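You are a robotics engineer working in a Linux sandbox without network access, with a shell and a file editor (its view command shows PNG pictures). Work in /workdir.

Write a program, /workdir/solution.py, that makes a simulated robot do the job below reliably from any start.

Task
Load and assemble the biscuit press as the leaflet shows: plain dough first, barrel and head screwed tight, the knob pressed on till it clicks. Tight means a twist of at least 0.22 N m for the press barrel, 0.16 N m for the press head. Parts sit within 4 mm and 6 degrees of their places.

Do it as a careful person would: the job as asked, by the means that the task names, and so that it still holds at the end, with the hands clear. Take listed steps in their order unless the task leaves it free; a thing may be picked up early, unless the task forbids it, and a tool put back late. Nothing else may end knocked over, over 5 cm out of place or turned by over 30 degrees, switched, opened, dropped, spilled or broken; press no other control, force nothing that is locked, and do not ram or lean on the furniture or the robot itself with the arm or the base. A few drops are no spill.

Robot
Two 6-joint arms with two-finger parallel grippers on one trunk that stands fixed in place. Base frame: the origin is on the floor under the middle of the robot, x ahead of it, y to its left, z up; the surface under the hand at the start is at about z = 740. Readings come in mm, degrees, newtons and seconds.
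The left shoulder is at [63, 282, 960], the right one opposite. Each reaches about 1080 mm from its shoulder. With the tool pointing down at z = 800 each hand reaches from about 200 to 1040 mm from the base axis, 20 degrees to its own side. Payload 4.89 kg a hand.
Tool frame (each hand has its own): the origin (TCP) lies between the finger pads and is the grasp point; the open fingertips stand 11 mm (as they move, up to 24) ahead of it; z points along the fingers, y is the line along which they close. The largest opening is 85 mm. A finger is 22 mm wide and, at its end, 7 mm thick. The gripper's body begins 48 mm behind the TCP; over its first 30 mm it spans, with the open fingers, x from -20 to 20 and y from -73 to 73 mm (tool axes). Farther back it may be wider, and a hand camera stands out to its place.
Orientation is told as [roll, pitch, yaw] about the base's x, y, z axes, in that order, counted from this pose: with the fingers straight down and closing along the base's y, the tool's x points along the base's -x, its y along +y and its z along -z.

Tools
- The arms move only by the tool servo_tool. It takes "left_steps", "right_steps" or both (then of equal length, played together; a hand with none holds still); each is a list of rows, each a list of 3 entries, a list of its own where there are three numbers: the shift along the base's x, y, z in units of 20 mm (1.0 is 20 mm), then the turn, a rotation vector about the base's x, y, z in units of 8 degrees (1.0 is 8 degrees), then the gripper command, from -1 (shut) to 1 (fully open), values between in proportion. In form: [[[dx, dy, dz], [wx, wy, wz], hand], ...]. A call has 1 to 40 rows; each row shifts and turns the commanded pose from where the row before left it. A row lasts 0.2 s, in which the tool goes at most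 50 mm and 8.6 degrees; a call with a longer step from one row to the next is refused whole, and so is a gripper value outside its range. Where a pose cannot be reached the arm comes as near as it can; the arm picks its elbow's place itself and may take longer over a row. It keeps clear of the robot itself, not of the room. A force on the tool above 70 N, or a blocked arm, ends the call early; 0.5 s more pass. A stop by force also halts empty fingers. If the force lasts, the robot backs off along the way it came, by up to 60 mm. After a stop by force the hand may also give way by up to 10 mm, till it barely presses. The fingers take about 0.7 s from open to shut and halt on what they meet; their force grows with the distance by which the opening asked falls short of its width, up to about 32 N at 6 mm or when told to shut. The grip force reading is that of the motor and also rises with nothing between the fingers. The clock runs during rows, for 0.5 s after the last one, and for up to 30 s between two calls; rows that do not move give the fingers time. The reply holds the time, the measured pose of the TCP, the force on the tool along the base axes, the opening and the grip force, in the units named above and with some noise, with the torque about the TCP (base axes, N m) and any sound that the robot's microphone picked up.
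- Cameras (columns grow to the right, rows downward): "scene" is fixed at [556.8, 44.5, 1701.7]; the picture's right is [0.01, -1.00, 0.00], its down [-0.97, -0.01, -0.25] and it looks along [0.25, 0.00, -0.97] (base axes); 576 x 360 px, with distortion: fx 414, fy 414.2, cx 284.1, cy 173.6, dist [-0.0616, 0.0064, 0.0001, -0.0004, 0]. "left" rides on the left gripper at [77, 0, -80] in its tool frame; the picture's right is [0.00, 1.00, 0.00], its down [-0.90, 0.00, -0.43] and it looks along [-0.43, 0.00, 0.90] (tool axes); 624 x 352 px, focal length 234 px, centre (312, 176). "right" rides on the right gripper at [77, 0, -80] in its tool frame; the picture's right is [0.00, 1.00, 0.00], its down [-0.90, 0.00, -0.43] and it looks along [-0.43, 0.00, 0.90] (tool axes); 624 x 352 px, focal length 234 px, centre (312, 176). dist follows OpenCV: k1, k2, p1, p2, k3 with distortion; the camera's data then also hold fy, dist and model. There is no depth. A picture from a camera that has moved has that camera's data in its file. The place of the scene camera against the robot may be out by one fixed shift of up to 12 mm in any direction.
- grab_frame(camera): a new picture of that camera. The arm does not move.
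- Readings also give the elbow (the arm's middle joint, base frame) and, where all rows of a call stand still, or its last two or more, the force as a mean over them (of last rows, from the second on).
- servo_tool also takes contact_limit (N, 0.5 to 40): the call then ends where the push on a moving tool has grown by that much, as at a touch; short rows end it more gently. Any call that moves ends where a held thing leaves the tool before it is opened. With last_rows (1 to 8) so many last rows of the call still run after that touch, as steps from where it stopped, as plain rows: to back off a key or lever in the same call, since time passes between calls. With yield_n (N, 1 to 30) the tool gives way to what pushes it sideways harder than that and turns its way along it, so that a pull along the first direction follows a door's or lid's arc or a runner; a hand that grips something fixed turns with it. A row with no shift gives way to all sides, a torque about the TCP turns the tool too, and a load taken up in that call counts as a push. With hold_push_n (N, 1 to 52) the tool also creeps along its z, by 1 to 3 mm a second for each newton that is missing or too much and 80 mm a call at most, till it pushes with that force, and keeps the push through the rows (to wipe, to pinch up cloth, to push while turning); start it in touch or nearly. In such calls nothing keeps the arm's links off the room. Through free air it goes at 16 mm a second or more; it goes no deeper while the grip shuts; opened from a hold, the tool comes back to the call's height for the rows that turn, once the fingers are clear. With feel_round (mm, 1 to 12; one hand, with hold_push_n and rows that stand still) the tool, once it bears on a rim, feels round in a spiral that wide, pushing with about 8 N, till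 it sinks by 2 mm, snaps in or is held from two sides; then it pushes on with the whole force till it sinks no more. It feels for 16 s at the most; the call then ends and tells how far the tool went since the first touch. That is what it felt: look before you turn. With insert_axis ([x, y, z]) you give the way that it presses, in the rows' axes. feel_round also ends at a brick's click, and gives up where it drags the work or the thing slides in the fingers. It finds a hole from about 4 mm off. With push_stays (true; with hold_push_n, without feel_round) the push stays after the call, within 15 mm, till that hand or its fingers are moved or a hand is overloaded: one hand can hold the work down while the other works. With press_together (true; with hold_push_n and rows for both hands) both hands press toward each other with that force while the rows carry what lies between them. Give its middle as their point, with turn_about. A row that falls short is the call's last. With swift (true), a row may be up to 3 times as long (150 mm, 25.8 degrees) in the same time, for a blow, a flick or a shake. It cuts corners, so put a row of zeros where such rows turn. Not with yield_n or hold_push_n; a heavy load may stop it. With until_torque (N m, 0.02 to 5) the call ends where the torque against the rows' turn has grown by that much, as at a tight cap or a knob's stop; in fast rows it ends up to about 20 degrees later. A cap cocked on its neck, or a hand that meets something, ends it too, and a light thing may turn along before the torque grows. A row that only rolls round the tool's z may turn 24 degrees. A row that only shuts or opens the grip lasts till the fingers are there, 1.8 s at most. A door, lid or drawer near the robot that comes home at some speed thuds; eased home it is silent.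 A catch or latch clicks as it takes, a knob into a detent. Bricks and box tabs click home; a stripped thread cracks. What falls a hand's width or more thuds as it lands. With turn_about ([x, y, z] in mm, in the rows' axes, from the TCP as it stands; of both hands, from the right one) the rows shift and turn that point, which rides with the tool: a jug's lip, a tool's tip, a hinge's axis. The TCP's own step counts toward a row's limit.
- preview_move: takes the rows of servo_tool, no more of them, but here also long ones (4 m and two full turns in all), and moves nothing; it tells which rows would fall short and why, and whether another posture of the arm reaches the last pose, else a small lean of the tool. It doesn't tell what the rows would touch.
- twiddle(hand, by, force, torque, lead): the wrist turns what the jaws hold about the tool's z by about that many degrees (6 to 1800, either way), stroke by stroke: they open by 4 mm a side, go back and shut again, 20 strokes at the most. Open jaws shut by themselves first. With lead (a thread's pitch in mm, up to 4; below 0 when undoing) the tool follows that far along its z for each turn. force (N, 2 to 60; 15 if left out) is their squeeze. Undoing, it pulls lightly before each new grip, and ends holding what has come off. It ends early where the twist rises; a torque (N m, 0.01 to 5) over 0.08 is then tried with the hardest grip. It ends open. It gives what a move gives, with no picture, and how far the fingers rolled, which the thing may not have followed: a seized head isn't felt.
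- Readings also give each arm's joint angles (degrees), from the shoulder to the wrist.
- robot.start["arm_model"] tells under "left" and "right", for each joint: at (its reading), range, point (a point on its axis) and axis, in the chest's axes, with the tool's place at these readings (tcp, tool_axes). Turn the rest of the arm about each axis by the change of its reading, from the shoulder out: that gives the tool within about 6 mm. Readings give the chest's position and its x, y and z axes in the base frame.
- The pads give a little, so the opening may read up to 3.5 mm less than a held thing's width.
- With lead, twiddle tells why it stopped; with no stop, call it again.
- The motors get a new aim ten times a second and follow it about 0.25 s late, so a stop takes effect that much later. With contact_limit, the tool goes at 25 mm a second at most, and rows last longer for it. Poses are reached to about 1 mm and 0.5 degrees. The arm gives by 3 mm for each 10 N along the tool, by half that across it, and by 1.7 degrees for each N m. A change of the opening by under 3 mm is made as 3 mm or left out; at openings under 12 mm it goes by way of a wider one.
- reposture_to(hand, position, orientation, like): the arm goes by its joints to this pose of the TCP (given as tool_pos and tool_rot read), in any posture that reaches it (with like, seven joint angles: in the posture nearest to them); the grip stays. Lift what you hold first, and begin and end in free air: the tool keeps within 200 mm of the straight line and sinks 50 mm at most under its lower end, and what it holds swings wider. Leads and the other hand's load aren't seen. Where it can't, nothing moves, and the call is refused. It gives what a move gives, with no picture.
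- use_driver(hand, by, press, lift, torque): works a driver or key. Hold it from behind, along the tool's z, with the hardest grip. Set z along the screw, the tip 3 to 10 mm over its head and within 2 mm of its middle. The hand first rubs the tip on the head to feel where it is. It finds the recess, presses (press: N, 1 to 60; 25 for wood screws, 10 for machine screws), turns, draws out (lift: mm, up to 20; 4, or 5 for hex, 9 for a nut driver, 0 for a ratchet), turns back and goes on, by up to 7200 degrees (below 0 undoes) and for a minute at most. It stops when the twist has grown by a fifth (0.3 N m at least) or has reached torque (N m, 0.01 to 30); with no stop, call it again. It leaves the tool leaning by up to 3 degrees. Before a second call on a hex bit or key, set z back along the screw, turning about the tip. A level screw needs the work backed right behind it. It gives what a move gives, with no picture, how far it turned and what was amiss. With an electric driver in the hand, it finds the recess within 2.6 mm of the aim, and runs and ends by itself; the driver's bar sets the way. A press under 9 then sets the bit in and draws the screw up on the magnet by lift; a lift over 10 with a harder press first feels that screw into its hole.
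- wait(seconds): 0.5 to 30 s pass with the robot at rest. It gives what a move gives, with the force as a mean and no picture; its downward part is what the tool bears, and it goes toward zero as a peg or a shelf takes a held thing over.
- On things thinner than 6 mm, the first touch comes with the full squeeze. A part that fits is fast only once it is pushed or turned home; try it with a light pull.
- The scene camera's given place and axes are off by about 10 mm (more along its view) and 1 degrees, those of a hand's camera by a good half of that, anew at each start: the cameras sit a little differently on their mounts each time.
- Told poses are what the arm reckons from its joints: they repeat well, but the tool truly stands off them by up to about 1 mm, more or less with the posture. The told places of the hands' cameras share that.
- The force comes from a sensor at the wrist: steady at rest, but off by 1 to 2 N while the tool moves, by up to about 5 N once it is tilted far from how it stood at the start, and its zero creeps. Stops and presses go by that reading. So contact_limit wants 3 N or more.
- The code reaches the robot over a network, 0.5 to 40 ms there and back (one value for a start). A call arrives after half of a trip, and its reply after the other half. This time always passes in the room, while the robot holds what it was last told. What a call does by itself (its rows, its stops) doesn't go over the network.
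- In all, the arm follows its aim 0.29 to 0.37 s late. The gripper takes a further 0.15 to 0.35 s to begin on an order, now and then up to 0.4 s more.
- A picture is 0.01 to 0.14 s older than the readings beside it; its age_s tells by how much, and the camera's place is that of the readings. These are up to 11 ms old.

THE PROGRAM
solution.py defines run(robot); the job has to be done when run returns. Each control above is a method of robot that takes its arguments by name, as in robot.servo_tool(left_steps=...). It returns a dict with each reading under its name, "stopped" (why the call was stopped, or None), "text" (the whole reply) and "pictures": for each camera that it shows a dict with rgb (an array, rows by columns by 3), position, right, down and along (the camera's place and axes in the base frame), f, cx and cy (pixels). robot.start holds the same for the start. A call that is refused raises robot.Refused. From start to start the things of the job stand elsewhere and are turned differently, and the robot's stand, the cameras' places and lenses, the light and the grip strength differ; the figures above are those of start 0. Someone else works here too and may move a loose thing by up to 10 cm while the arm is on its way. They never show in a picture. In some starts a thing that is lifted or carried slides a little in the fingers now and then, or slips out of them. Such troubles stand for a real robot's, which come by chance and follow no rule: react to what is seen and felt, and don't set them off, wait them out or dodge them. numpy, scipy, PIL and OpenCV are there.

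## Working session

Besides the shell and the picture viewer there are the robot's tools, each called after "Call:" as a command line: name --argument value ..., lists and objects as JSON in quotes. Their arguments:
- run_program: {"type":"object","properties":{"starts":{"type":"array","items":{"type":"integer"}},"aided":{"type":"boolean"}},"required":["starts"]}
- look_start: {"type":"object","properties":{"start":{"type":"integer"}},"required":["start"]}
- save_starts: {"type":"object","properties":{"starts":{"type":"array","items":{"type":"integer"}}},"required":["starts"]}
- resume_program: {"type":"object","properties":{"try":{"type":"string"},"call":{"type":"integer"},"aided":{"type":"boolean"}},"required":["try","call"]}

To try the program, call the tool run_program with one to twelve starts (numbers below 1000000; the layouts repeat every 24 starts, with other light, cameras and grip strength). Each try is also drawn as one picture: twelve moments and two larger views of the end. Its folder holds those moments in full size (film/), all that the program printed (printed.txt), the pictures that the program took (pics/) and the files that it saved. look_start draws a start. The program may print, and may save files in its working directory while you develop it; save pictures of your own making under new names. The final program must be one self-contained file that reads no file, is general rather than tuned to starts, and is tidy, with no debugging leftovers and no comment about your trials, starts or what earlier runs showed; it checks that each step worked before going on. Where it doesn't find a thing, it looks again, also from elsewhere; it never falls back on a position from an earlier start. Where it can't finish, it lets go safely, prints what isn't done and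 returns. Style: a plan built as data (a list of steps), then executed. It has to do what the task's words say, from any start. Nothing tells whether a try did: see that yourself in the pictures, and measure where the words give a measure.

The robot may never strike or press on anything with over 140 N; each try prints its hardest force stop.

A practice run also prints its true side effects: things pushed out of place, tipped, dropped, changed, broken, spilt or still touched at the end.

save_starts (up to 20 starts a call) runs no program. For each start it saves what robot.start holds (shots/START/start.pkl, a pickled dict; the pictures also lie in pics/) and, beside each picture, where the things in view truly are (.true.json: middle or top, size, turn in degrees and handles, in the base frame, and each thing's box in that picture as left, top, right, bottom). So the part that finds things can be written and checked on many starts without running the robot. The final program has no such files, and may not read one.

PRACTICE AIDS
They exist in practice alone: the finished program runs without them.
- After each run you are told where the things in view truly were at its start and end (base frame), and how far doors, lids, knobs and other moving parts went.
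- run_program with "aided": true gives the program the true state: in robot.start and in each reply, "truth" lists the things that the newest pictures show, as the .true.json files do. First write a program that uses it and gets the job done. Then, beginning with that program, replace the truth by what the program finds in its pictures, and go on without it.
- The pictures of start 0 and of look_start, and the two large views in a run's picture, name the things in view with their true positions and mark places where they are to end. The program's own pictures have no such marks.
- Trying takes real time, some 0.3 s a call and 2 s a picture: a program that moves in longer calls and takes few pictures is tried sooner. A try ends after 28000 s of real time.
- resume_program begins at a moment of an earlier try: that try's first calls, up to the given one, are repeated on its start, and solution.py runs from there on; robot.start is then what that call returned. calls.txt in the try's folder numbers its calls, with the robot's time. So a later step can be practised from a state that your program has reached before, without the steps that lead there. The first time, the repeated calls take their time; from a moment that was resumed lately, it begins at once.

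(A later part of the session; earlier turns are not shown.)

```bash
cd /workdir/dev; cat p5_crew.py
```

```text
# ------------------------------------------------------------------------------------ handling

@dataclass(frozen=True)
class Grip:
    width: float  # of the part between the pads
    height: float  # of the pads' contact above the part's underside
    depth: float  # how far the fingertips reach past that contact


@dataclass(frozen=True)
class Part:
    grips: tuple  # the first is for fitting it, all are for moving it
    lean: float  # how far the hand may lean while fitting it
    seat: float  # of its underside above the foot's underside
    soft: bool = False


LOG_GRIPS = (Grip(40.6, 26, 8), Grip(40.6, 19, 6))
PARTS = {
    "foot": Part((Grip(64.4, 22, 3.5),), 0, 0),
    "disc": Part((Grip(49.2, 1, 3), Grip(49.2, 1, 0.5)), 16, 16),
    "barrel": Part((Grip(48.8, 86, 14), Grip(48.8, 52, 8), Grip(48.8, 70, 8), Grip(48.8, 34, 8)), 0, 18),
    "plain": Part(LOG_GRIPS, 16, 18, soft=True),
    "cocoa": Part(LOG_GRIPS, 16, 53, soft=True),
    "piston": Part((Grip(22, 21, 5), Grip(42, 5, 3)), 16, 88),
    "head": Part((Grip(59.6, 8, 5),), 0, 109),
    "rod": Part((Grip(10, 96, 11), Grip(10, 85, 3)), 40, 100),
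    "knob": Part((Grip(35.7, 14, 9), Grip(35.7, 14, 4)), 0, 198),
}
HOVER = 70.0


@dataclass
class Hold:
    """A way to hold a thing."""
    hand: Hand
    thing: Thing  # in the tool frame
    pos: np.ndarray  # of the tool as it takes the thing
    rot: np.ndarray
    width: float
    opening: float  # around the thing, before and after
    lean: float  # of the tool against the thing's axis
    cost: float
    first_sight: Thing = None  # where the camera saw it as the fingers closed

    @property
    def soft(self):
        return PARTS[self.thing.name].soft

    def poses(self, underside, yaw, tilt=0.0):
        """Tool poses that put the middle of the thing's underside at a point."""
        rot = upright(yaw, tilt) @ turn(swing(self.thing.axis, -UP))
        return underside - rot @ self.thing.pos, rot


class Crew:
    """The two hands at work: looks around, moves clear of things, picks parts up and sets them down."""

    def __init__(self, robot):
        self.robot = robot
        self.hands = [Hand(robot, "left"), Hand(robot, "right")]
        self.scene = None
        self.fitted = []  # the parts that are in the foot

    def other(self, hand):
        return self.hands[hand is self.hands[0]]

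    def loose(self):
        return [name for name in SEARCH_ORDER if name not in self.fitted
                and not any(hand.hold and hand.hold.thing.name == name for hand in self.hands)]

    def seat(self, name):
        return self.scene.things["foot"].pos + PARTS[name].seat * UP

    def restack(self):
        if "foot" in self.scene.things:
            self.scene.things.update({name: Thing(name, self.seat(name)) for name in self.fitted})

    # moving

    def clearance(self, hand, pos, rot, opening, load=None, ignore=(), rival=False):
        """The least gap at each of a stack of poses; below zero for poses that are out of reach."""
        points = hand_points(round(opening))
        if load is not None:
            points = np.vstack([points, load.placed(load.shape.hull), load.placed(load.shape.skin)])
        pos = np.broadcast_to(pos, rot.shape[:-1])
        result = np.full(len(rot), -99.0)
        near = hand.kin.slack(pos, rot) > (-4 if rival else 1)
        for chosen, radius in ((hand.kin.solve(pos[near], rot[near])[1], LINK_RADIUS),
                               (points @ rot[near].transpose(0, 2, 1) + pos[near, None], 0)):
            gap = np.minimum(self.scene.gap(chosen, ignore, radius + 30) - radius,
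                             4 * (chosen[..., 2] - radius - self.scene.floor(chosen, margin=5)))
            if rival:
                gap = np.minimum(gap, self.other(hand).distance(chosen) - radius)
            result[near] = np.minimum(result[near] if radius == 0 else 99, gap.min(-1))
        return result

    def travel(self, hand, pos, rot, stride=None):
        """Takes a hand to a pose by way of the lowest height that is clear of everything."""
        load = hand.hold.thing if hand.hold else None
        opening = hand.opening if load else max(hand.opening, hand.asked)
        gaps = lambda poses: self.clearance(hand, *poses, opening, load, rival=True)
        ends = [(hand.pos, hand.rot), (pos, rot)]
        margins = np.minimum(gaps([np.array(values) for values in zip(*ends)]) - 2, 18)
        lowest = max(hand.pos[2], pos[2], 930 if load is None and norm((pos - hand.pos)[:2]) > 150 else 0)
        for lift, pull in sorted(product((0, 30, 60, 100, 150, 200), (0, 60, 130)), key=sum):
            overhead = [(at_height(p - pull * unit((p - hand.kin.base)[:2].tolist() + [0]), lowest + lift), r) for p, r in ends]
            stops = [ends[0], *overhead, ends[1]]
            legs = [hand.route(a, b) for a, b in zip(stops, stops[1:])]
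            needed = (margins[0], margins.min() if norm(pos - hand.pos) < 40 else 18, margins[1])
            if all(leg is not None and gaps(leg).min() >= margin for leg, margin in zip(legs, needed)):
                break
        else:
            raise Trouble(f"the {hand.side} hand has no free way to {np.round(pos)}")
        for stop, before in zip(stops[1:], stops):
            if norm(stop[0] - before[0]) > 0.5 or stop is overhead[1]:
                hand.go(*stop, stride=25 if load else 40)
        hand.check_hold()

    def park(self, hand):
        middle = self.scene.board.pos[1]
        pos = np.array([500.0, np.clip(hand.sign * 420.0, middle - 450, middle + 390), 1060.0])
        if norm(hand.pos - pos) > 10:
            self.travel(hand, pos, upright(0))

    # looking

    def views(self, hand, poses):
        self.park(self.other(hand))
        hand.asked = FULL_OPENING
        pictures = []
        for pos, rot in poses:
            pos = np.array(pos, float)
            if self.clearance(hand, pos, rot[None], FULL_OPENING)[0] > 20:
                self.travel(hand, pos, rot)
                pictures.append(hand.look())
        return pictures

    def overview(self):
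        (x, y, _), pictures = self.scene.board.pos, []
        for hand in sorted(self.hands, key=lambda hand: -hand.pos[0]):
            side, over = hand.sign, (min(x - 40, 780), 0.7 * y + 110 * hand.sign)
            pictures += self.views(hand, [((x - 110, y + 150 * side, 1080), upright(0, 12)),
                                          ((*over, 1020), upright(90 * side)),
                                          ((*over, 1020), upright(-90 * side)),
                                          ((*over, 940), upright(-140 * side)),
                                          ((x - 80, y + 280 * side, 960), upright(0, 12))])
        return pictures

    def find_the_board(self):
        pictures = [Picture(self.robot.start["pictures"][hand.side], hand) for hand in self.hands]
        for height, lean in ((1100, 10), (1160, 20), (None, None)):
            board = find_board(pictures)
            if board:
                self.scene = Scene(board)
                return
            for hand in self.hands if height else ():
                hand.go(np.array([620.0, 250.0 * hand.sign, height]), upright(0, lean))
                pictures.append(hand.look())
        raise Trouble("the board is not in sight")

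    def survey(self):
        """Finds all loose things; the first time also the board and the cameras' true places."""
        if self.scene is None:
            self.find_the_board()
        scene, pictures = self.scene, self.overview()
        fresh = not scene.white
        if fresh:
            scene.calibrate(pictures, self.hands)
        self.search(self.loose(), pictures)
        if fresh:
            crisp = [thing for thing in scene.others() if thing.name in ("foot", "head", "piston", "disc", "barrel") and thing.tilt < 2]
            adjust([scene.board, *crisp], pictures, scene.others(), lambda thing: standing_at(round(thing.pos[2]))(thing),
                   (3, 2, 1.5, 1.5), self.hands)
        for hand in self.hands:
            missing = [name for name in self.loose() if name not in scene.things]
            if missing:
                x, y, _ = scene.board.pos
                pictures += self.views(hand, [((x + ahead, y + aside * hand.sign, 925), upright(yaw * hand.sign, 15))
                                              for aside in (80, 230, 370) for ahead, yaw in ((-130, -30), (0, 30))])
                self.search(missing, pictures)

    def search(self, names, pictures):
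        for name in [*names, *self.fitted * ("foot" in names)]:
            self.scene.things.pop(name, None)
        for name in sorted(names, key=SEARCH_ORDER.index):
            self.scene.search(name, pictures)
            self.restack()

    def known(self, name):
        if name not in self.scene.things:
            raise Trouble(f"the {name} is not in sight")
        return self.scene.things[name]

    def viewpoints(self, hand, thing):
        """Two close, slanting views of a thing from different sides."""
        yaw, lean = np.array(list(product(range(-165, 180, 15), (10, 30)))).T
        rot = upright(yaw, lean)
        sight = rot @ hand.lens_axes[2]
        eye = thing.middle - (140 + thing.shape.extent) * sight
        pos, skin = eye - rot @ LENS_PLACE, thing.placed(thing.shape.skin[::4])
        usable = np.flatnonzero(self.clearance(hand, pos, rot, FULL_OPENING) > 22)
        if not len(usable):
            return []
        hidden = np.array([sum(other.hides(skin, eye[k], 0).mean() for other in self.scene.others(thing.name)) for k in usable])
        merit = 0.6 * lean[usable] - 60 * hidden - 0.08 * np.abs(yaw[usable])
        apart = np.degrees(np.arccos(np.clip(sight[usable] @ sight[usable].T, -1, 1)))
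        pairs = merit + merit[:, None] + np.minimum(apart, 80)
        return [(pos[k], rot[k]) for k in usable[list(np.unravel_index(pairs.argmax(), pairs.shape))]]

    def close_views(self, thing):
        for hand in sorted(self.hands, key=lambda hand: norm(thing.pos - hand.kin.base) + 0.1 * norm(thing.pos - hand.pos)):
            poses = self.viewpoints(hand, thing)
            if poses:
                return self.views(hand, poses)
        raise Trouble(f"no camera gets near the {thing.name}")

    def inspect(self, name):
        """Looks closely at a thing, and at the whole table again if it or a neighbour has been moved."""
        scene, pictures = self.scene, self.close_views(self.known(name))
        self.search([name], pictures)
        if name not in scene.things or any(scene.gone(other, pictures) for other in scene.others(name, *self.fitted)):
            self.survey()
            self.search([name], self.close_views(self.known(name)))
        return self.known(name)

    # picking up and setting down

    def holds(self, thing, grips, leans):
        """All ways to take a thing that are within reach and clear of its neighbours, best first."""
        frame = turn(swing(UP, thing.axis))
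        yaw, lean = np.array(list(product(azimuth(thing.axis) * (thing.tilt > 3) + np.arange(0, 360, 15), leans))).T
        rot = frame @ upright(yaw, lean)
        usable = (rot[:, 2, 2] < -0.4) & (np.abs(rot[:, 2, 1]) < 0.13)
        rot, lean, found = rot[usable], lean[usable], []
        slant = np.degrees(np.arccos(np.minimum(-rot[:, 2, 2], 1)))
        for hand, (rank, grip) in product(self.hands, enumerate(grips)):
            pos = thing.pos + grip.height * thing.axis + (grip.depth - tip_length(grip.width)) * rot[:, :, 2]
            best = self.clearance(hand, pos, rot, grip.width, ignore=[thing.name]) > 1
            for play in (8.0, 4.0):
                opening, trying = min(grip.width + 2 * play, FULL_OPENING), np.flatnonzero(best)
                above = pos[trying] + np.array([0, 0.2, 0.45, 0.7, 1])[:, None, None] * HOVER * UP
                gap = np.min([self.clearance(hand, p, rot[trying], opening, ignore=[thing.name]) for p in above], 0)
                own = thing.distance(hand_points(round(opening)) @ rot[trying].transpose(0, 2, 1) + above[..., None, :]).min((0, 2), initial=9)
                for k, room in zip(trying[(gap > 1.5) & (own > 1)], gap[(gap > 1.5) & (own > 1)]):
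                    best[k] &= room < 4
                    cost = (max(slant[k], abs(lean[k])) + 4 * max(0, 9 - room) + 2 * (8 - play) + 2 * rank
                            + 0.02 * norm(hand.pos - pos[k]) + 0.02 * norm(turn_vector(rot[k] @ FINGERS_DOWN)))
                    found.append(Hold(hand, thing.seen_from(pos[k], rot[k]), pos[k], rot[k], grip.width, opening, lean[k], cost))
        return sorted(found, key=lambda hold: hold.cost)

    def pick(self, hold):
        hand, scene = hold.hand, self.scene
        thing = scene.things[hold.thing.name]
        self.park(self.other(hand))
        hand.asked = hold.opening
        self.travel(hand, hold.pos + HOVER * UP, hold.rot)
        picture, before = hand.look(), thing.pos.copy()
        adjust([thing], [picture], [scene.board, *scene.others()], only_shifted, (4, 2, 1.5))
        if norm(thing.pos - before) > 4 or scene.match(thing, [picture]) < GOOD_MATCH:
            raise Trouble(f"the {thing.name} is no longer where it was seen")
        pos = hold.pos + thing.pos - before
        hand.go(pos + 36 * UP, hold.rot)
        if hand.feel(pos - hand.pos, limit=5, stride=4) > 2.5:
            raise Trouble(f"the fingers met something at the {thing.name}")
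        hand.settle(pos, hold.rot)
        for opening in (hold.width + 2.5, hold.width - 2.5, hold.width - 6) if hold.soft else (0,):
            hand.grip(opening)
        hold.thing = thing.seen_from(hand.pos + hand.rot[:, 1] * ((thing.middle - hand.pos) @ hand.rot[:, 1]), hand.rot)
        hand.hold = hold
        del scene.things[thing.name]
        hand.check_hold()
        hold.first_sight = self.sight_of_load(hand, hand.look())
        hand.go(hand.pos + HOVER * UP, hold.rot, stride=12)
        hand.check_hold()

    def sight_of_load(self, hand, picture):
        """Where a picture shows the held thing, in the tool frame."""
        expected = hand.hold.thing.carried(picture.tool_pos, picture.tool_rot)
        frame = np.kron(np.eye(2), picture.tool_rot.T) / np.array([2, 0.3, 4, 0.3, 4, 0.3])[:, None]
        between_pads = lambda thing: (frame, frame @ np.r_[expected.middle - thing.middle, swing(thing.axis, expected.axis)])
        thing = expected.copy()
        adjust([thing], [picture], [], between_pads, (8, 5, 3, 2, 1.5))
        if self.scene.gone(thing, [picture]):
            hand.hold = None
            raise Trouble(f"the {thing.name} is not to be seen between the fingers")
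        return thing.seen_from(picture.tool_pos, picture.tool_rot)

    def follow_load(self, hand, picture):
        """Keeps track of a thing that has slid in the fingers."""
        hold, now = hand.hold, self.sight_of_load(hand, picture)
        shift, spin = now.middle - hold.first_sight.middle, swing(hold.first_sight.axis, now.axis)
        if norm(shift) > 1.2 or norm(spin) > 3:
            hold.thing.nudge(shift, spin)
            hold.first_sight = now

    def release(self, hand, opening=None):
        hold, hand.hold = hand.hold, None
        hand.grip(opening or hold.opening)

    def free_spots(self, name, penalty, room):
        """Places on the board for a thing, the best first: by the room around it, less a penalty."""
        scene, radius = self.scene, SHAPES[name].radius
        spots = scene.ground(12.0).reshape(-1, 3) + (BOARD_TOP - TABLE_TOP) * UP
        spots = spots[scene.floor(spots, margin=-radius - 12) == BOARD_TOP]
        gap = np.min([scene.gap(spots + height * UP, [name], radius + room) for height in (2, 20, 40)], 0) - radius
        order = np.argsort(penalty(spots) - np.minimum(gap, room))
        return spots[order[gap[order] > 12]]

    def places(self, hold, spots, tilt):
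        """The best tool pose that sets a held thing down at one of these spots, or None."""
        hand, load = hold.hand, hold.thing
        yaw, sign = np.array(list(product(range(-180, 180, 15), (-1, 1) if tilt else (1,)))).T
        pos, rot = hold.poses(STILL, yaw, sign * tilt)
        points = load.placed(load.shape.hull) @ rot.transpose(0, 2, 1)
        pos = -(rot @ load.middle) * [1, 1, 0] - points[..., 2].min(1)[:, None] * UP
        for spot in spots:
            gap = np.min([self.clearance(hand, spot + pos + height * UP, rot, opening, carried, [load.name])
                          for height, opening, carried in ((0, hold.width, None), (0, hold.opening, None), (5, hold.width, load),
                                                           (HOVER / 2, hold.opening, load), (HOVER, hold.opening, load))], 0)
            if gap.max() > 3:
                best = np.argmax(np.minimum(gap, 12) - 99 * (gap <= 3) - 0.01 * norm(turn_vector(rot @ hold.rot.T)))
                return spot + pos[best], rot[best]
        return None

    def set_down(self, hand, spots, tilt=0.0):
        name = hand.hold.thing.name
        for height in (40, 8):
            place = self.places(hand.hold, spots, tilt)
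            if place is None:
                raise Trouble(f"there is no free place for the {name}")
            pos, rot = place
            self.travel(hand, pos + height * UP, rot)
            if height > 8:
                self.follow_load(hand, hand.look())
        hand.feel((pos[2] - (1 if hand.hold.soft else 5) - hand.pos[2]) * UP, limit=3)
        self.scene.things[name] = hand.hold.thing.carried(hand.pos, hand.rot)
        self.release(hand)
        hand.go(hand.pos + HOVER * UP, rot, stride=15)

    def handy_spots(self, hand, name):
        wish = np.array([self.scene.board.pos[0] - 90, 170.0 * hand.sign, BOARD_TOP])
        foot = self.scene.things.get("foot")
        crowding = lambda spots: 0 if foot is None else np.maximum(140 - norm(spots - foot.pos), 0)
        return self.free_spots(name, lambda spots: 0.15 * norm(spots - wish) + crowding(spots), 50)[:120:12]

    def relocate(self, thing, spots=None):
        """Stands a thing up at a handy place, or failing that turns it part of the way."""
        ends = [thing]
        if thing.name in REVERSIBLE and thing.tilt > 45:
            ends.append(thing.copy())
            ends[1].nudge(0, 180 * thing.rot[:, 0])
        holds = sorted((hold for end in ends for hold in self.holds(end, PARTS[thing.name].grips, np.arange(-135, 136, 15))),
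                       key=lambda hold: hold.cost)
        for tilt in [0] + [90] * (thing.tilt > 110):
            for hold in [hold for hold in holds if abs(hold.lean) - tilt < 66][:30]:
                choice = self.handy_spots(hold.hand, thing.name) if spots is None else spots
                if self.places(hold, choice, tilt):
                    self.scene.things[thing.name] = hold.thing.carried(hold.pos, hold.rot)
                    self.pick(hold)
                    self.set_down(hold.hand, choice, tilt)
                    return
        raise Trouble(f"there is no way to take the {thing.name}")

    def pose_at_press(self, hold, rise):
        """A tool pose that has the held thing upright, so high over its seat, or None."""
        name = hold.thing.name
        pos, rot = hold.poses(self.seat(name), np.arange(-180, 180, 15))
        heights = (rise, rise + 35)
        gap = np.min([self.clearance(hold.hand, pos + h * UP, rot, hold.opening, ignore=[name, "foot", *self.fitted]) for h in heights], 0)
        slack = np.min([hold.hand.kin.slack(pos + h * UP, rot) for h in heights], 0)
        best = np.argmax(np.minimum(gap, 25) + np.minimum(slack, 15) - 0.02 * norm(turn_vector(rot @ hold.rot.T)))
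        return (pos[best] + rise * UP, rot[best]) if gap[best] > 5 else None

    def fetch(self, name, rise):
        """Picks a part up the way that it is fitted, standing it up first where that is needed."""
        part = PARTS[name]
        for _ in range(4):
            thing = self.inspect(name)
            if thing.tilt < 5:
                for hold in self.holds(thing, part.grips[:1], np.arange(-part.lean, part.lean + 1, 8))[:30]:
                    if self.pose_at_press(hold, rise):
                        self.pick(hold)
                        return hold.hand
            self.relocate(thing)
        raise Trouble(f"the {name} does not stay upright")
```

```bash
cd /workdir/dev; cat p6_steps.py x_debug.py pics.py
```

```text
# --------------------------------------------------------------------------------- the assembly

STANDOFF = 110.0  # from where a steadying hand comes in
THREAD_LENGTH = 7.5
SCREW_PUSH = 12.0


def rim_height(crew):
    """The height of the top of what is built so far."""
    return max(thing.pos[2] + thing.shape.height for thing in crew.scene.others() if thing.name in ("foot", *crew.fitted))


def sight_press(crew, picture):
    """Corrects the place of the press by its topmost part."""
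    scene = crew.scene
    top = max((crew.known(name) for name in ("foot", *crew.fitted)), key=lambda thing: thing.pos[2] + thing.shape.height).copy()
    load = [hand.hold.thing.carried(hand.pos, hand.rot) for hand in crew.hands if hand.hold]
    before = top.pos.copy()
    adjust([top], [picture], [*scene.others(), *load], only_shifted, (6, 4, 2, 1.5))
    edges = picture.edges(top, [*scene.others(), *load], 2)
    if edges is None or edges.support < 0.25 * edges.length.sum():
        raise Trouble("the press is no longer where it was seen")
    scene.things["foot"].nudge(top.pos - before)
    crew.restack()


def look_into_press(crew, hand):
    """A picture from straight over the press, with the hand beside it."""
    lens = at_height(crew.known("foot").pos, rim_height(crew) + 135)
    rot = upright(np.arange(-180, 180, 15))
    pos = lens - rot @ (LENS_PLACE + [-8, 0, 0])
    load = hand.hold.thing if hand.hold else None
    if load:
        pos[:, 2] = max(pos[0, 2], hand.pos[2] - 20)
    gap = crew.clearance(hand, pos, rot, hand.opening, load)
    best = np.argmax(np.minimum(gap, 20) - 0.05 * norm(turn_vector(rot @ hand.rot.T)))
    crew.travel(hand, pos[best], rot[best])
    picture = hand.look()
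    sight_press(crew, picture)
    return picture


def bring_over(crew, hand, gap=4.0):
    """Brings the held part upright just over the top of the press, by sight."""
    hold = hand.hold
    drop = rim_height(crew) - crew.seat(hold.thing.name)[2]
    place = crew.pose_at_press(hold, drop + 30)
    if place is None:
        raise Trouble(f"the {hold.thing.name} cannot be brought to the press")
    crew.travel(hand, *place)
    picture = hand.look()
    crew.follow_load(hand, picture)
    sight_press(crew, picture)
    yaw = azimuth(-(place[1] @ turn(swing(hold.thing.axis, -UP)).T)[:, 0])
    hand.settle(*hold.poses(crew.seat(hold.thing.name) + (drop + gap) * UP, yaw))


def underside(hand):
    return hand.hold.thing.carried(hand.pos, hand.rot).pos[2]


def lower_in(crew, hand, depth, slack):
    """Lowers the held part until its underside is so deep under the press's top, trying a little aside if it is caught."""
    goal, centre, rot = rim_height(crew) - depth, hand.pos.copy(), hand.rot
    for aside in [STILL] + [0.8 * heading(angle) for angle in (0, 120, 240)] + [1.5 * heading(angle) for angle in (60, 180, 300)]:
        if aside.any():
            hand.shift((centre[2] - hand.pos[2]) * UP)
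            hand.settle(centre + aside, rot)
        if hand.feel((goal - underside(hand)) * UP, limit=3) < slack:
            return
    hand.shift((centre[2] + 15 - hand.pos[2]) * UP)
    raise Trouble(f"the {hand.hold.thing.name} does not go in")


def leave(crew, hand, opening=None):
    """Lets go of a part in the press and lifts the hand off it."""
    crew.fitted.append(hand.hold.thing.name)
    crew.release(hand, opening)
    crew.restack()
    hand.go(hand.pos + 45 * UP, hand.rot, stride=12)


def touch_top(crew, hand, name, aside=STILL):
    """How far a fitted part stands above its seat, as felt with the shut fingertips."""
    thing = crew.known(name)
    top = thing.pos + thing.shape.height * UP + aside
    hand.grip(0)
    over = at_height(top, rim_height(crew) + 22) - tip_length(0) * hand.rot[:, 2]
    crew.travel(hand, over, hand.rot)
    hand.feel((top[2] - 4 - hand.tips[2]) * UP, limit=3)
    high = hand.tips[2] - top[2] - 11 * abs(hand.rot[2, 0])
    hand.go(over + 15 * UP, hand.rot)
    return high


def steadying_pose(crew, point, width, hands, ignore):
    """A hand, and a nearly level pose of it, that grips the press at a point of its axis."""
    yaw, lean = np.array(list(product(range(-180, 180, 5), (-75, -82)))).T
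    rot = upright(yaw + 180, lean)
    pos = point - (tip_length(width) - 9) * rot[:, :, 2]
    merits = []
    for hand in hands:
        way = [pos - share * STANDOFF * rot[:, :, 2] for share in (0, 0.25, 0.5, 0.75, 1)]
        gap = np.min([crew.clearance(hand, p, rot, min(width + 30, FULL_OPENING), ignore=ignore) for p in way], 0)
        slack = np.min([hand.kin.slack(p, rot) for p in way], 0)
        merits.append(np.where(gap > 3, np.minimum(gap, 15) + np.minimum(slack, 12) - 0.1 * lean, -99))
    which, best = np.unravel_index(np.argmax(merits), np.shape(merits))
    if merits[which][best] < 0:
        raise Trouble("no hand can get at the press to steady it")
    return hands[which], pos[best], rot[best]


@contextmanager
def steadied(crew, hand, pos, rot, width):
    """Holds the press from the side with this hand while the block runs."""
    hand.asked = min(width + 30, FULL_OPENING)
    crew.travel(hand, pos - STANDOFF * rot[:, 2], rot)
    try:
        hand.go(pos - 45 * rot[:, 2], rot, stride=15)
        if hand.feel(pos - hand.pos, limit=5, stride=4) > 3:
            raise Trouble("the steadying hand met something")
        hand.settle(pos, rot)
        idle = hand.force
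        hand.grip(0)
        if abs(hand.opening - width) > 4:
            raise Trouble("the steadying hand has not got the press")
        hand.rest()
        hand.shift(rot[:, 1] * np.clip(GIVE * (hand.force - idle) @ rot[:, 1], -2, 2))
        yield
    finally:
        hand.grip(width + 30)
        hand.go(pos - STANDOFF * rot[:, 2], rot, stride=15)


def set_up(crew, name):
    """Stands the foot where both hands can work on it, and sharpens both cameras' places on it."""
    def awkward(spots):
        rot = upright(np.arange(-180, 180, 30))
        slack = np.min([hand.kin.slack(at_height(STILL, 1030) + spots[:, None] * [1, 1, 0], rot).max(1) for hand in crew.hands], 0)
        return 5 * np.maximum(12 - slack, 0) + 0.1 * np.abs(spots[:, 1]) + 0.05 * norm(spots - foot.pos)

    for _ in range(3):
        foot = crew.inspect(name)
        spots = crew.free_spots(name, awkward, 60)
        if foot.tilt < 3 and foot.pos[2] > BOARD_TOP - 2 and norm(spots[:6] - foot.pos).min() < 15:
            break
        crew.relocate(foot, spots[:20:2])
    else:
        raise Trouble("the foot does not stay where it is put")
    for hand in sorted(crew.hands, key=lambda hand: norm(hand.pos - foot.pos)):
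        yaws = np.array([-120, -40, 40, 120]) + 15 * hand.sign
        pictures = crew.views(hand, [(foot.pos + height * UP - aside * rot[:, 0], rot) for rot in upright(yaws)
                                     for height, aside in ((90, 0), (110, 60))])
        if crew.scene.fit(foot, pictures) < GOOD_MATCH:
            raise Trouble("the foot is no longer where it was seen")
        adjust([foot], pictures, crew.scene.others(), standing_at(BOARD_TOP), (3, 2, 1.5, 1.5), [hand])


def lay_in(crew, name):
    """Lets the disc fall into the foot from just over the rim, and feels that it lies flat."""
    if name not in crew.fitted:
        hand = crew.fetch(name, 14)
        bring_over(crew, hand, gap=8)
        hand.feel((rim_height(crew) - 2 - hand.tips[2]) * UP, limit=3)
        leave(crew, hand)
    hand = nearest_hand(crew)
    for aside in [STILL] + [9 * heading(angle) for angle in (0, 90, 180, 270)] + [STILL]:
        high = touch_top(crew, hand, name, aside)
        if high < -2.5:
            crew.fitted.remove(name)
            raise Trouble("the disc is not in the foot")
        if high < 1.5 and not aside.any():
            return
    raise Trouble("the disc does not lie flat")


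def nearest_hand(crew):
    """The hand that is at the press; with none there, one is brought over it."""
    foot = crew.known("foot")
    hand = min(crew.hands, key=lambda hand: norm(hand.pos - foot.pos))
    crew.park(crew.other(hand))
    if norm((hand.pos - foot.pos)[:2]) > 20:
        look_into_press(crew, hand)
    return hand


def fill_in(crew, name):
    """Lowers a log of dough into the barrel, lets it slide down, and looks that it is there."""
    if name not in crew.fitted:
        hand = crew.fetch(name, 85)
        bring_over(crew, hand)
        lower_in(crew, hand, depth=hand.tips[2] - underside(hand) - 4, slack=5)
        leave(crew, hand)
    hand = nearest_hand(crew)
    picture, log = look_into_press(crew, hand), crew.known(name)
    face = log.pos + log.shape.height * UP + [radius * heading(angle) for radius in (4, 8, 12) for angle in range(0, 360, 30)]
    if picture.sample(crew.scene.odds(picture, log.shape.colour), picture.project(face)).mean() < 0:
        crew.fitted.remove(name)
        raise Trouble(f"the {name} dough is not to be seen in the barrel")


def sink_in(crew, name):
    """Lets the piston slide down the barrel, and feels that it rests on both logs."""
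    if name not in crew.fitted:
        hand = crew.fetch(name, 5)
        bring_over(crew, hand)
        lower_in(crew, hand, depth=11, slack=4)
        leave(crew, hand, opening=30)
    high = touch_top(crew, nearest_hand(crew), name)
    if high < -3:
        crew.fitted.remove(name)
    if abs(high) > 3:
        raise Trouble(f"the piston stands {high:+.0f} mm off its place")


def stick_in(crew, name):
    """Lowers the rod through the head until it rests in the piston."""
    hand = crew.fetch(name, 10)
    bring_over(crew, hand)
    lower_in(crew, hand, depth=rim_height(crew) - crew.seat(name)[2] + 1, slack=4)
    leave(crew, hand)
    look_into_press(crew, hand)


def screw_on(crew, name):
    """Sets a threaded part on and runs it down in strokes until it seats."""
    hand = crew.fetch(name, THREAD_LENGTH)
    bring_over(crew, hand)
    hold = hand.hold
    if norm(hold.thing.pos[:2]) > 1.5 or hold.thing.tilt < 177:
        raise Trouble(f"the {name} sits askew in the fingers")
    centre = crew.seat(name)
    hand.roll(hand.room_to_roll(1))
    hand.settle(at_height(centre - hand.rot @ hold.thing.pos, hand.pos[2]), upright(yaw_and_tilt(hand.rot)[0]))
    hand.feel(-20 * UP, limit=4)
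    sunk = turned = 0.0
    while turned < 5 * 360:
        hand.play([(STILL, STILL)] * 4, hold_push_n=SCREW_PUSH)
        height, stroke = hand.pos[2], min(hand.room_to_roll(-1), 320)
        seated = not hand.roll(-stroke, stride=10, hold_push_n=SCREW_PUSH, until_torque=0.1)
        sunk, turned = sunk + height - hand.pos[2], turned + stroke
        hand.check_hold()
        if not seated:
            hand.shift(GIVE * SCREW_PUSH * UP)
        if seated or (turned > 600 and sunk < 1):
            break
        hand.grip(hold.opening)
        hand.roll(hand.room_to_roll(1))
        hand.grip(0)
    if sunk < THREAD_LENGTH - 2.5:
        unscrew(hand, turned)
        raise Trouble(f"the {name} has not run down its thread")
    crew.scene.things["foot"].pos[:2] = hand.pos[:2]
    leave(crew, hand)


def unscrew(hand, angle):
    """Backs a part out of a thread that it has not taken well, and lifts it off."""
    while angle > 0:
        hand.grip(hand.hold.opening)
        hand.roll(-hand.room_to_roll(-1))
        hand.grip(0)
        stroke = hand.room_to_roll(1)
        hand.roll(stroke, stride=10)
        hand.shift(1.5 * UP)
        angle -= stroke
    hand.shift(30 * UP)


def twist(hand, tight):
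    """Turns in small steps until the twist is well over what counts as tight; returns the most reached."""
    idle, most, idle_steps = hand.torque[2], 0.0, 0
    for _ in range(int(hand.room_to_roll(-1) / 2)):
        hand.play([(STILL, -(2 if most < 0.6 * tight else 1) * UP)] + [(STILL, STILL)] * 2)
        now = hand.torque[2] - idle
        most, idle_steps = max(most, now), (idle_steps + 1) * (now < most + 0.02)
        if most > 1.7 * tight or (most > 1.25 * tight and idle_steps > 8):
            break
    return most


def tighten(crew, name, tight, against, height, width, lift):
    """Turns a part tight while the other hand holds the part that it is screwed to."""
    grip, press = PARTS[name].grips[0], ["foot", *crew.fitted]
    point = lambda: crew.seat(against) + (height + lift) * UP
    helper, _, side_rot = steadying_pose(crew, point(), width, sorted(crew.hands, key=lambda hand: -norm(hand.pos - point())), press)
    driver = crew.other(helper)
    crew.park(helper)
    rot = upright(azimuth(side_rot[:, 2]) + 190)
    place = lambda: crew.seat(name) + (grip.height - grip.depth + tip_length(grip.width)) * UP
    driver.asked = grip.width + 16
    crew.travel(driver, place() + 60 * UP, rot)
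    sight_press(crew, driver.look())
    if driver.feel(place() - driver.pos, limit=5, stride=4) > 3:
        raise Trouble(f"the fingers met something at the {name}")
    driver.settle(place(), rot)
    driver.grip(0)
    try:
        if abs(driver.opening - grip.width) > 4:
            raise Trouble(f"the {name} is not between the fingers")
        driver.shift(lift * UP, stride=8)
        helper, pos, side_rot = steadying_pose(crew, point(), width, [helper], press)
        with steadied(crew, helper, pos, side_rot, width):
            driver.rest()
            reached = twist(driver, tight)
    finally:
        if lift:
            driver.feel(-(lift + 4) * UP, limit=4, stride=3)
        driver.grip(grip.width + 16)
        driver.go(driver.pos + 60 * UP, driver.rot, stride=15)
    crew.park(helper)
    if reached < 1.25 * tight:
        raise Trouble(f"the {name} took only {reached:.2f} N m")
    print(f"{name} tightened with {reached:.2f} N m")


def snap_on(crew, name):
    """Sets the knob on the rod; the other hand then pushes the rod up into it, which spares the dough."""
    hand = crew.fetch(name, 10)
    helper = crew.other(hand)
    _, _, side_rot = steadying_pose(crew, crew.seat("rod") + 62 * UP, 10, [helper], ["foot", *crew.fitted])
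    bring_over(crew, hand)
    rot = upright(azimuth(side_rot[:, 2]) + 180) @ turn(swing(hand.hold.thing.axis, -UP))
    hand.go(hand.pos + 10 * UP, hand.rot)
    hand.settle(crew.seat(name) + 17 * UP - rot @ hand.hold.thing.pos, rot)
    lower_in(crew, hand, depth=10, slack=4)
    _, pos, side_rot = steadying_pose(crew, crew.seat("rod") + 62 * UP, 10, [helper], ["foot", *crew.fitted])
    with steadied(crew, helper, pos, side_rot, 10):
        helper.sounds.clear()
        risen = 0
        while risen < 26 and not any("snap" in sound or "click" in sound for sound in helper.sounds):
            helper.shift(2 * UP)
            risen += 2
        clicked = risen < 26
        helper.shift(2 * UP)
        helper.shift(-(risen - 3) * UP, stride=3)
    if not clicked:
        raise Trouble("the knob did not click")
    leave(crew, hand)


@dataclass(frozen=True)
class Step:
    words: str
    action: Callable
    part: str
    details: dict = field(default_factory=dict)


PLAN = [
    Step("stand the foot within reach", set_up, "foot"),
    Step("lay the disc in the foot", lay_in, "disc"),
    Step("screw the barrel on", screw_on, "barrel"),
    Step("tighten the barrel", tighten, "barrel", dict(tight=0.22, against="foot", height=25, width=64.4, lift=50)),
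    Step("load the plain dough", fill_in, "plain"),
    Step("load the cocoa dough", fill_in, "cocoa"),
    Step("put the piston in", sink_in, "piston"),
    Step("screw the head on", screw_on, "head"),
    Step("tighten the head", tighten, "head", dict(tight=0.16, against="barrel", height=60, width=48.8, lift=0)),
    Step("put the rod in", stick_in, "rod"),
    Step("press the knob on", snap_on, "knob"),
]
ATTEMPTS = 5


def free_hands(crew):
    """Sets down whatever is held and draws both hands back."""
    for hand in sorted(crew.hands, key=lambda hand: -hand.pos[2]):
        try:
            hand.go(hand.pos + 25 * UP, hand.rot, stride=8)
            if hand.hold:
                crew.set_down(hand, crew.handy_spots(hand, hand.hold.thing.name))
        except Trouble as trouble:
            print(f"while drawing back: {trouble}")
        if not hand.hold:
            hand.grip(max(hand.asked, hand.opening + 10))


def carry_out(crew, step):
    for attempt in range(ATTEMPTS):
        try:
            if attempt or crew.scene is None:
                crew.survey()
            step.action(crew, step.part, **step.details)
            return True
        except (Trouble, crew.robot.Refused) as trouble:
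            print(f"{step.words}: {trouble}")
            free_hands(crew)
    return False


def run(robot):
    crew = Crew(robot)
    todo = list(PLAN)
    while todo and carry_out(crew, todo[0]):
        print(f"done: {todo.pop(0).words}")
    for step in todo:
        print(f"NOT DONE: {step.words}")
    for hand in sorted(crew.hands, key=lambda hand: -hand.pos[2]):
        crew.park(hand)


# ================================================================== DEBUG HARNESS (not in the final file)
import pickle, time, traceback
NAMES={'foot':'biscuit press foot','disc':'star disc','plain':'plain dough log','cocoa':'cocoa dough log','piston':'press piston','rod':'press rod','barrel':'press barrel','head':'press head','knob':'press knob','holder':'beech holder'}
D=dict(T={},t=0,n=0,pics=[],crew=None,last={})
LOG=open('log.txt','w')
def log(*a):
    LOG.write(f"[{D['n']} t{D['t']:.0f}] "+' '.join(str(np.round(x,2).tolist()) if isinstance(x,(np.ndarray,float)) else str(x) for x in a)+'\n'); LOG.flush()
class Spy:
    def __init__(s,r): s.r=r; s.start=r.start; s.Refused=r.Refused; s.see(r.start)
    def see(s,rep):
        t=rep.get('truth') or []
        if isinstance(t,dict): t=t.get('things',t)
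        D['last']={o['name']:o for o in t}
        for o in t:
            old=D['T'].get(o['name']); c=D['crew']
            held=[NAMES[h.hold.thing.name] for h in c.hands if h.hold] if c else []
            if old and o['name'] not in held and norm(np.subtract(old['centre'],o['centre']))>4 and 'door' not in o['name']: log('  truth moved',o['name'],old['centre'],o['centre'],o.get('tilt'))
            D['T'][o['name']]=o
    def servo_tool(s,**k):
        rep=s.r.servo_tool(**k); D['n']+=1; D['t']=rep['time_s']; side='left' if 'left_steps' in k else 'right'
        ex=[l for l in rep['text'].splitlines() if l.startswith('heard')]
        rows=k[side+'_steps']; opts={a:b for a,b in k.items() if 'steps' not in a}
        if rep.get('stopped') or ex or opts or D.get('verbose'): log('   ',side[0],len(rows),np.sum([r[0] for r in rows],0)*20,opts,rep[side+'_tool_pos'],'F',rep[side+'_contact_force'],'T',rep[side+'_torque'][2],'w',rep[side+'_gripper_width'],rep[side+'_grasp_force'],(rep.get('stopped') or '')[8:75],ex)
        return rep
    def grab_frame(s,**k):
        rep=s.r.grab_frame(**k); D['n']+=1; s.see(rep); return rep
def err(t):
    o=D['T'].get(NAMES[t.name])
    return '?' if not o else f"err {np.round(t.middle-o['centre'],1).tolist()} tilt {t.tilt:.1f}/{o['tilt']}"
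def wrap(owner,name,after=None,before=None):
    f=owner[name] if isinstance(owner,dict) else getattr(owner,name)
    def g(*a,**k):
        b=before(*a,**k) if before else None
        r=f(*a,**k)
        if after: after(r,b,*a,**k)
        return r
    if isinstance(owner,dict): owner[name]=g
    else: setattr(owner,name,g)
def keep(p,b,hand):
    c=D['crew']; p.k=len(D['pics'])
    D['pics'].append(dict(n=D['n'],side=hand.side,rgb=cv2.imencode('.png',np.ascontiguousarray(p.rgb))[1],f=p.focal,cx=p.centre[0]+.5,cy=p.centre[1]+.5,axes=p.told_axes,pos=hand.pos,opening=hand.opening,lens_axes=hand.lens_axes,fix=hand.lens_fix,truth=dict(D['T']),
      things={k:(t.pos.copy(),t.rot.copy()) for k,t in c.scene.things.items()} if c.scene else {},board=(c.scene.board.pos,c.scene.board.rot) if c.scene else None,white=dict(c.scene.white) if c.scene else None,hold=hand.hold and (hand.hold.thing.name,hand.hold.thing.pos.copy(),hand.hold.thing.rot.copy())))
wrap(Hand,'look',keep)
wrap(Crew,'__init__',lambda r,b,c,robot:D.update(crew=c))
def searched(r,b,sc,name,pics):
    t=sc.things.get(name); o=D['T'].get(NAMES[name])
    if len(pics)>4 and t and o and norm((t.middle-o['centre'])[:2])<2.5 and abs(t.tilt-o['tilt'])<5: return
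    log('search',name,[p.k for p in pics][:1],len(pics),'MISSING' if t is None else f'{np.round(t.middle).tolist()} {err(t)} m={sc.match(t,pics):.2f}',f'{time.process_time()-b:.1f}s')
wrap(Scene,'search',searched,lambda *a:time.process_time())
wrap(Crew,'pick',lambda r,b,c,h:log('picked w',h.hand.opening,'in hand',h.thing.pos,h.thing.axis),lambda c,h:log('pick',h.thing.name,h.hand.side,h.pos,'yaw',round(yaw_and_tilt(h.rot)[0]),'slant',round(norm(yaw_and_tilt(h.rot)[1])),'lean',h.lean,'open',h.opening,'cost',h.cost))
def sol(r,b,c,hand,p):
    h=hand.hold.thing; o=D['last'].get(NAMES[h.name]); w=h.carried(p.tool_pos,p.tool_rot)
    log('  load',h.name,'pic',p.k,'seen-exp',r.middle-h.middle,swing(h.axis,r.axis),'true-exp',None if not o else (o['centre']-w.middle)@p.tool_rot,o and o['tilt'],'col',[(int((o>0).sum()),int((o!=0).sum())) for o in [c.scene.odds_on(r.carried(p.tool_pos,p.tool_rot),[p])]])
wrap(Crew,'sight_of_load',sol)
wrap(Crew,'set_down',lambda r,b,c,h,*a:log('set down',b,c.scene.things[b].pos,c.scene.things[b].tilt),lambda c,h,*a:h.hold.thing.name)
G=globals()
wrap(G,'sight_press',lambda r,b,c,p:log('  press pic',p.k,p.hand.side[0],c.scene.things['foot'].pos[:2],'shift',(c.scene.things['foot'].pos-b)[:2],err(c.scene.things['foot'])),lambda c,p:c.scene.things['foot'].pos.copy())
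wrap(G,'touch_top',lambda r,b,c,h,n,*a:log('touch',n,float(r)))
wrap(G,'steadying_pose',lambda r,b,*a:log('steady',r[0].side,r[1],round(azimuth(r[2][:,2])),round(angle_between(r[2][:,2],-UP)),r[0].kin.solve(r[1],r[2])[0].round()))
wrap(G,'twist',lambda *a:D.update(verbose=False),lambda *a:D.update(verbose=True))
wrap(G,'carry_out',lambda r,b,c,s:(log('== end',s.words,r,f'cpu {time.process_time()-b:.0f}s',*[h.lens_fix for h in c.hands if s.part=='foot']),D.update(verbose=False)),lambda c,s:(D.update(verbose=s.part=='knob' and False),time.process_time())[1])
wrap(G,'free_hands',None,lambda c:log('!! TROUBLE',traceback.format_exc().strip().splitlines()[-1]))
wrap(Scene,'gone',lambda r,b,sc,t,ps:r and log('gone?',t.name,[p.k for p in ps]))
wrap(Crew,'survey',None,lambda c:log('survey'))
_run=run
def run(robot):
    try: _run(Spy(robot))
    except Exception: log(traceback.format_exc()); print(traceback.format_exc()[-600:])
    finally: pickle.dump(D['pics'],open('pics.pkl','wb'))
"""pics.py RUN k[:name] ... -> v.png with the believed edges drawn (name: crop around that thing)"""
from lib import *
import pickle
def load_run(run):
    return pickle.load(open(glob.glob(f'/workdir/runs/{run}*/pics.pkl')[0],'rb'))
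def revive(e):
    h=types.SimpleNamespace(side=e['side'],pos=e['pos'],opening=e['opening'],lens_axes=e['lens_axes'],lens_fix=e['fix'])
    p=Picture(dict(rgb=cv2.imdecode(e['rgb'],1),f=e['f'],cx=e['cx'],cy=e['cy'],right=e['axes'][0],down=e['axes'][1],along=e['axes'][2]),h)
    sc=Scene(Thing('board',*e['board'])); sc.white=e['white']; sc.things={k:Thing(k,*v) for k,v in e['things'].items()}
    held=e['hold'] and Thing(*e['hold']).carried(p.tool_pos,p.tool_rot)
    return p,sc,held
if __name__=='__main__':
    ims=[]; args=sys.argv[1:]
    for a in args:
        if '_' in a: P=load_run(a); continue
        k,*n=a.split(':'); p,sc,held=revive(P[int(k)]); T=sc.others()+([held] if held else [])
        if n:
            t=[t for t in T if t.name==n[0]][0]; im=crop(p,draw(p,T,T,2),t,int(n[1]) if len(n)>1 else 78,2); im=cv2.resize(im,(312,312))
        else: im=cv2.resize(draw(p,T,T,2),(624,352),interpolation=cv2.INTER_AREA)
        im=np.ascontiguousarray(im); cv2.putText(im,k,(4,14),0,0.5,(255,255,0)); ims.append(im)
    sheet(ims,4 if n else 2)
```

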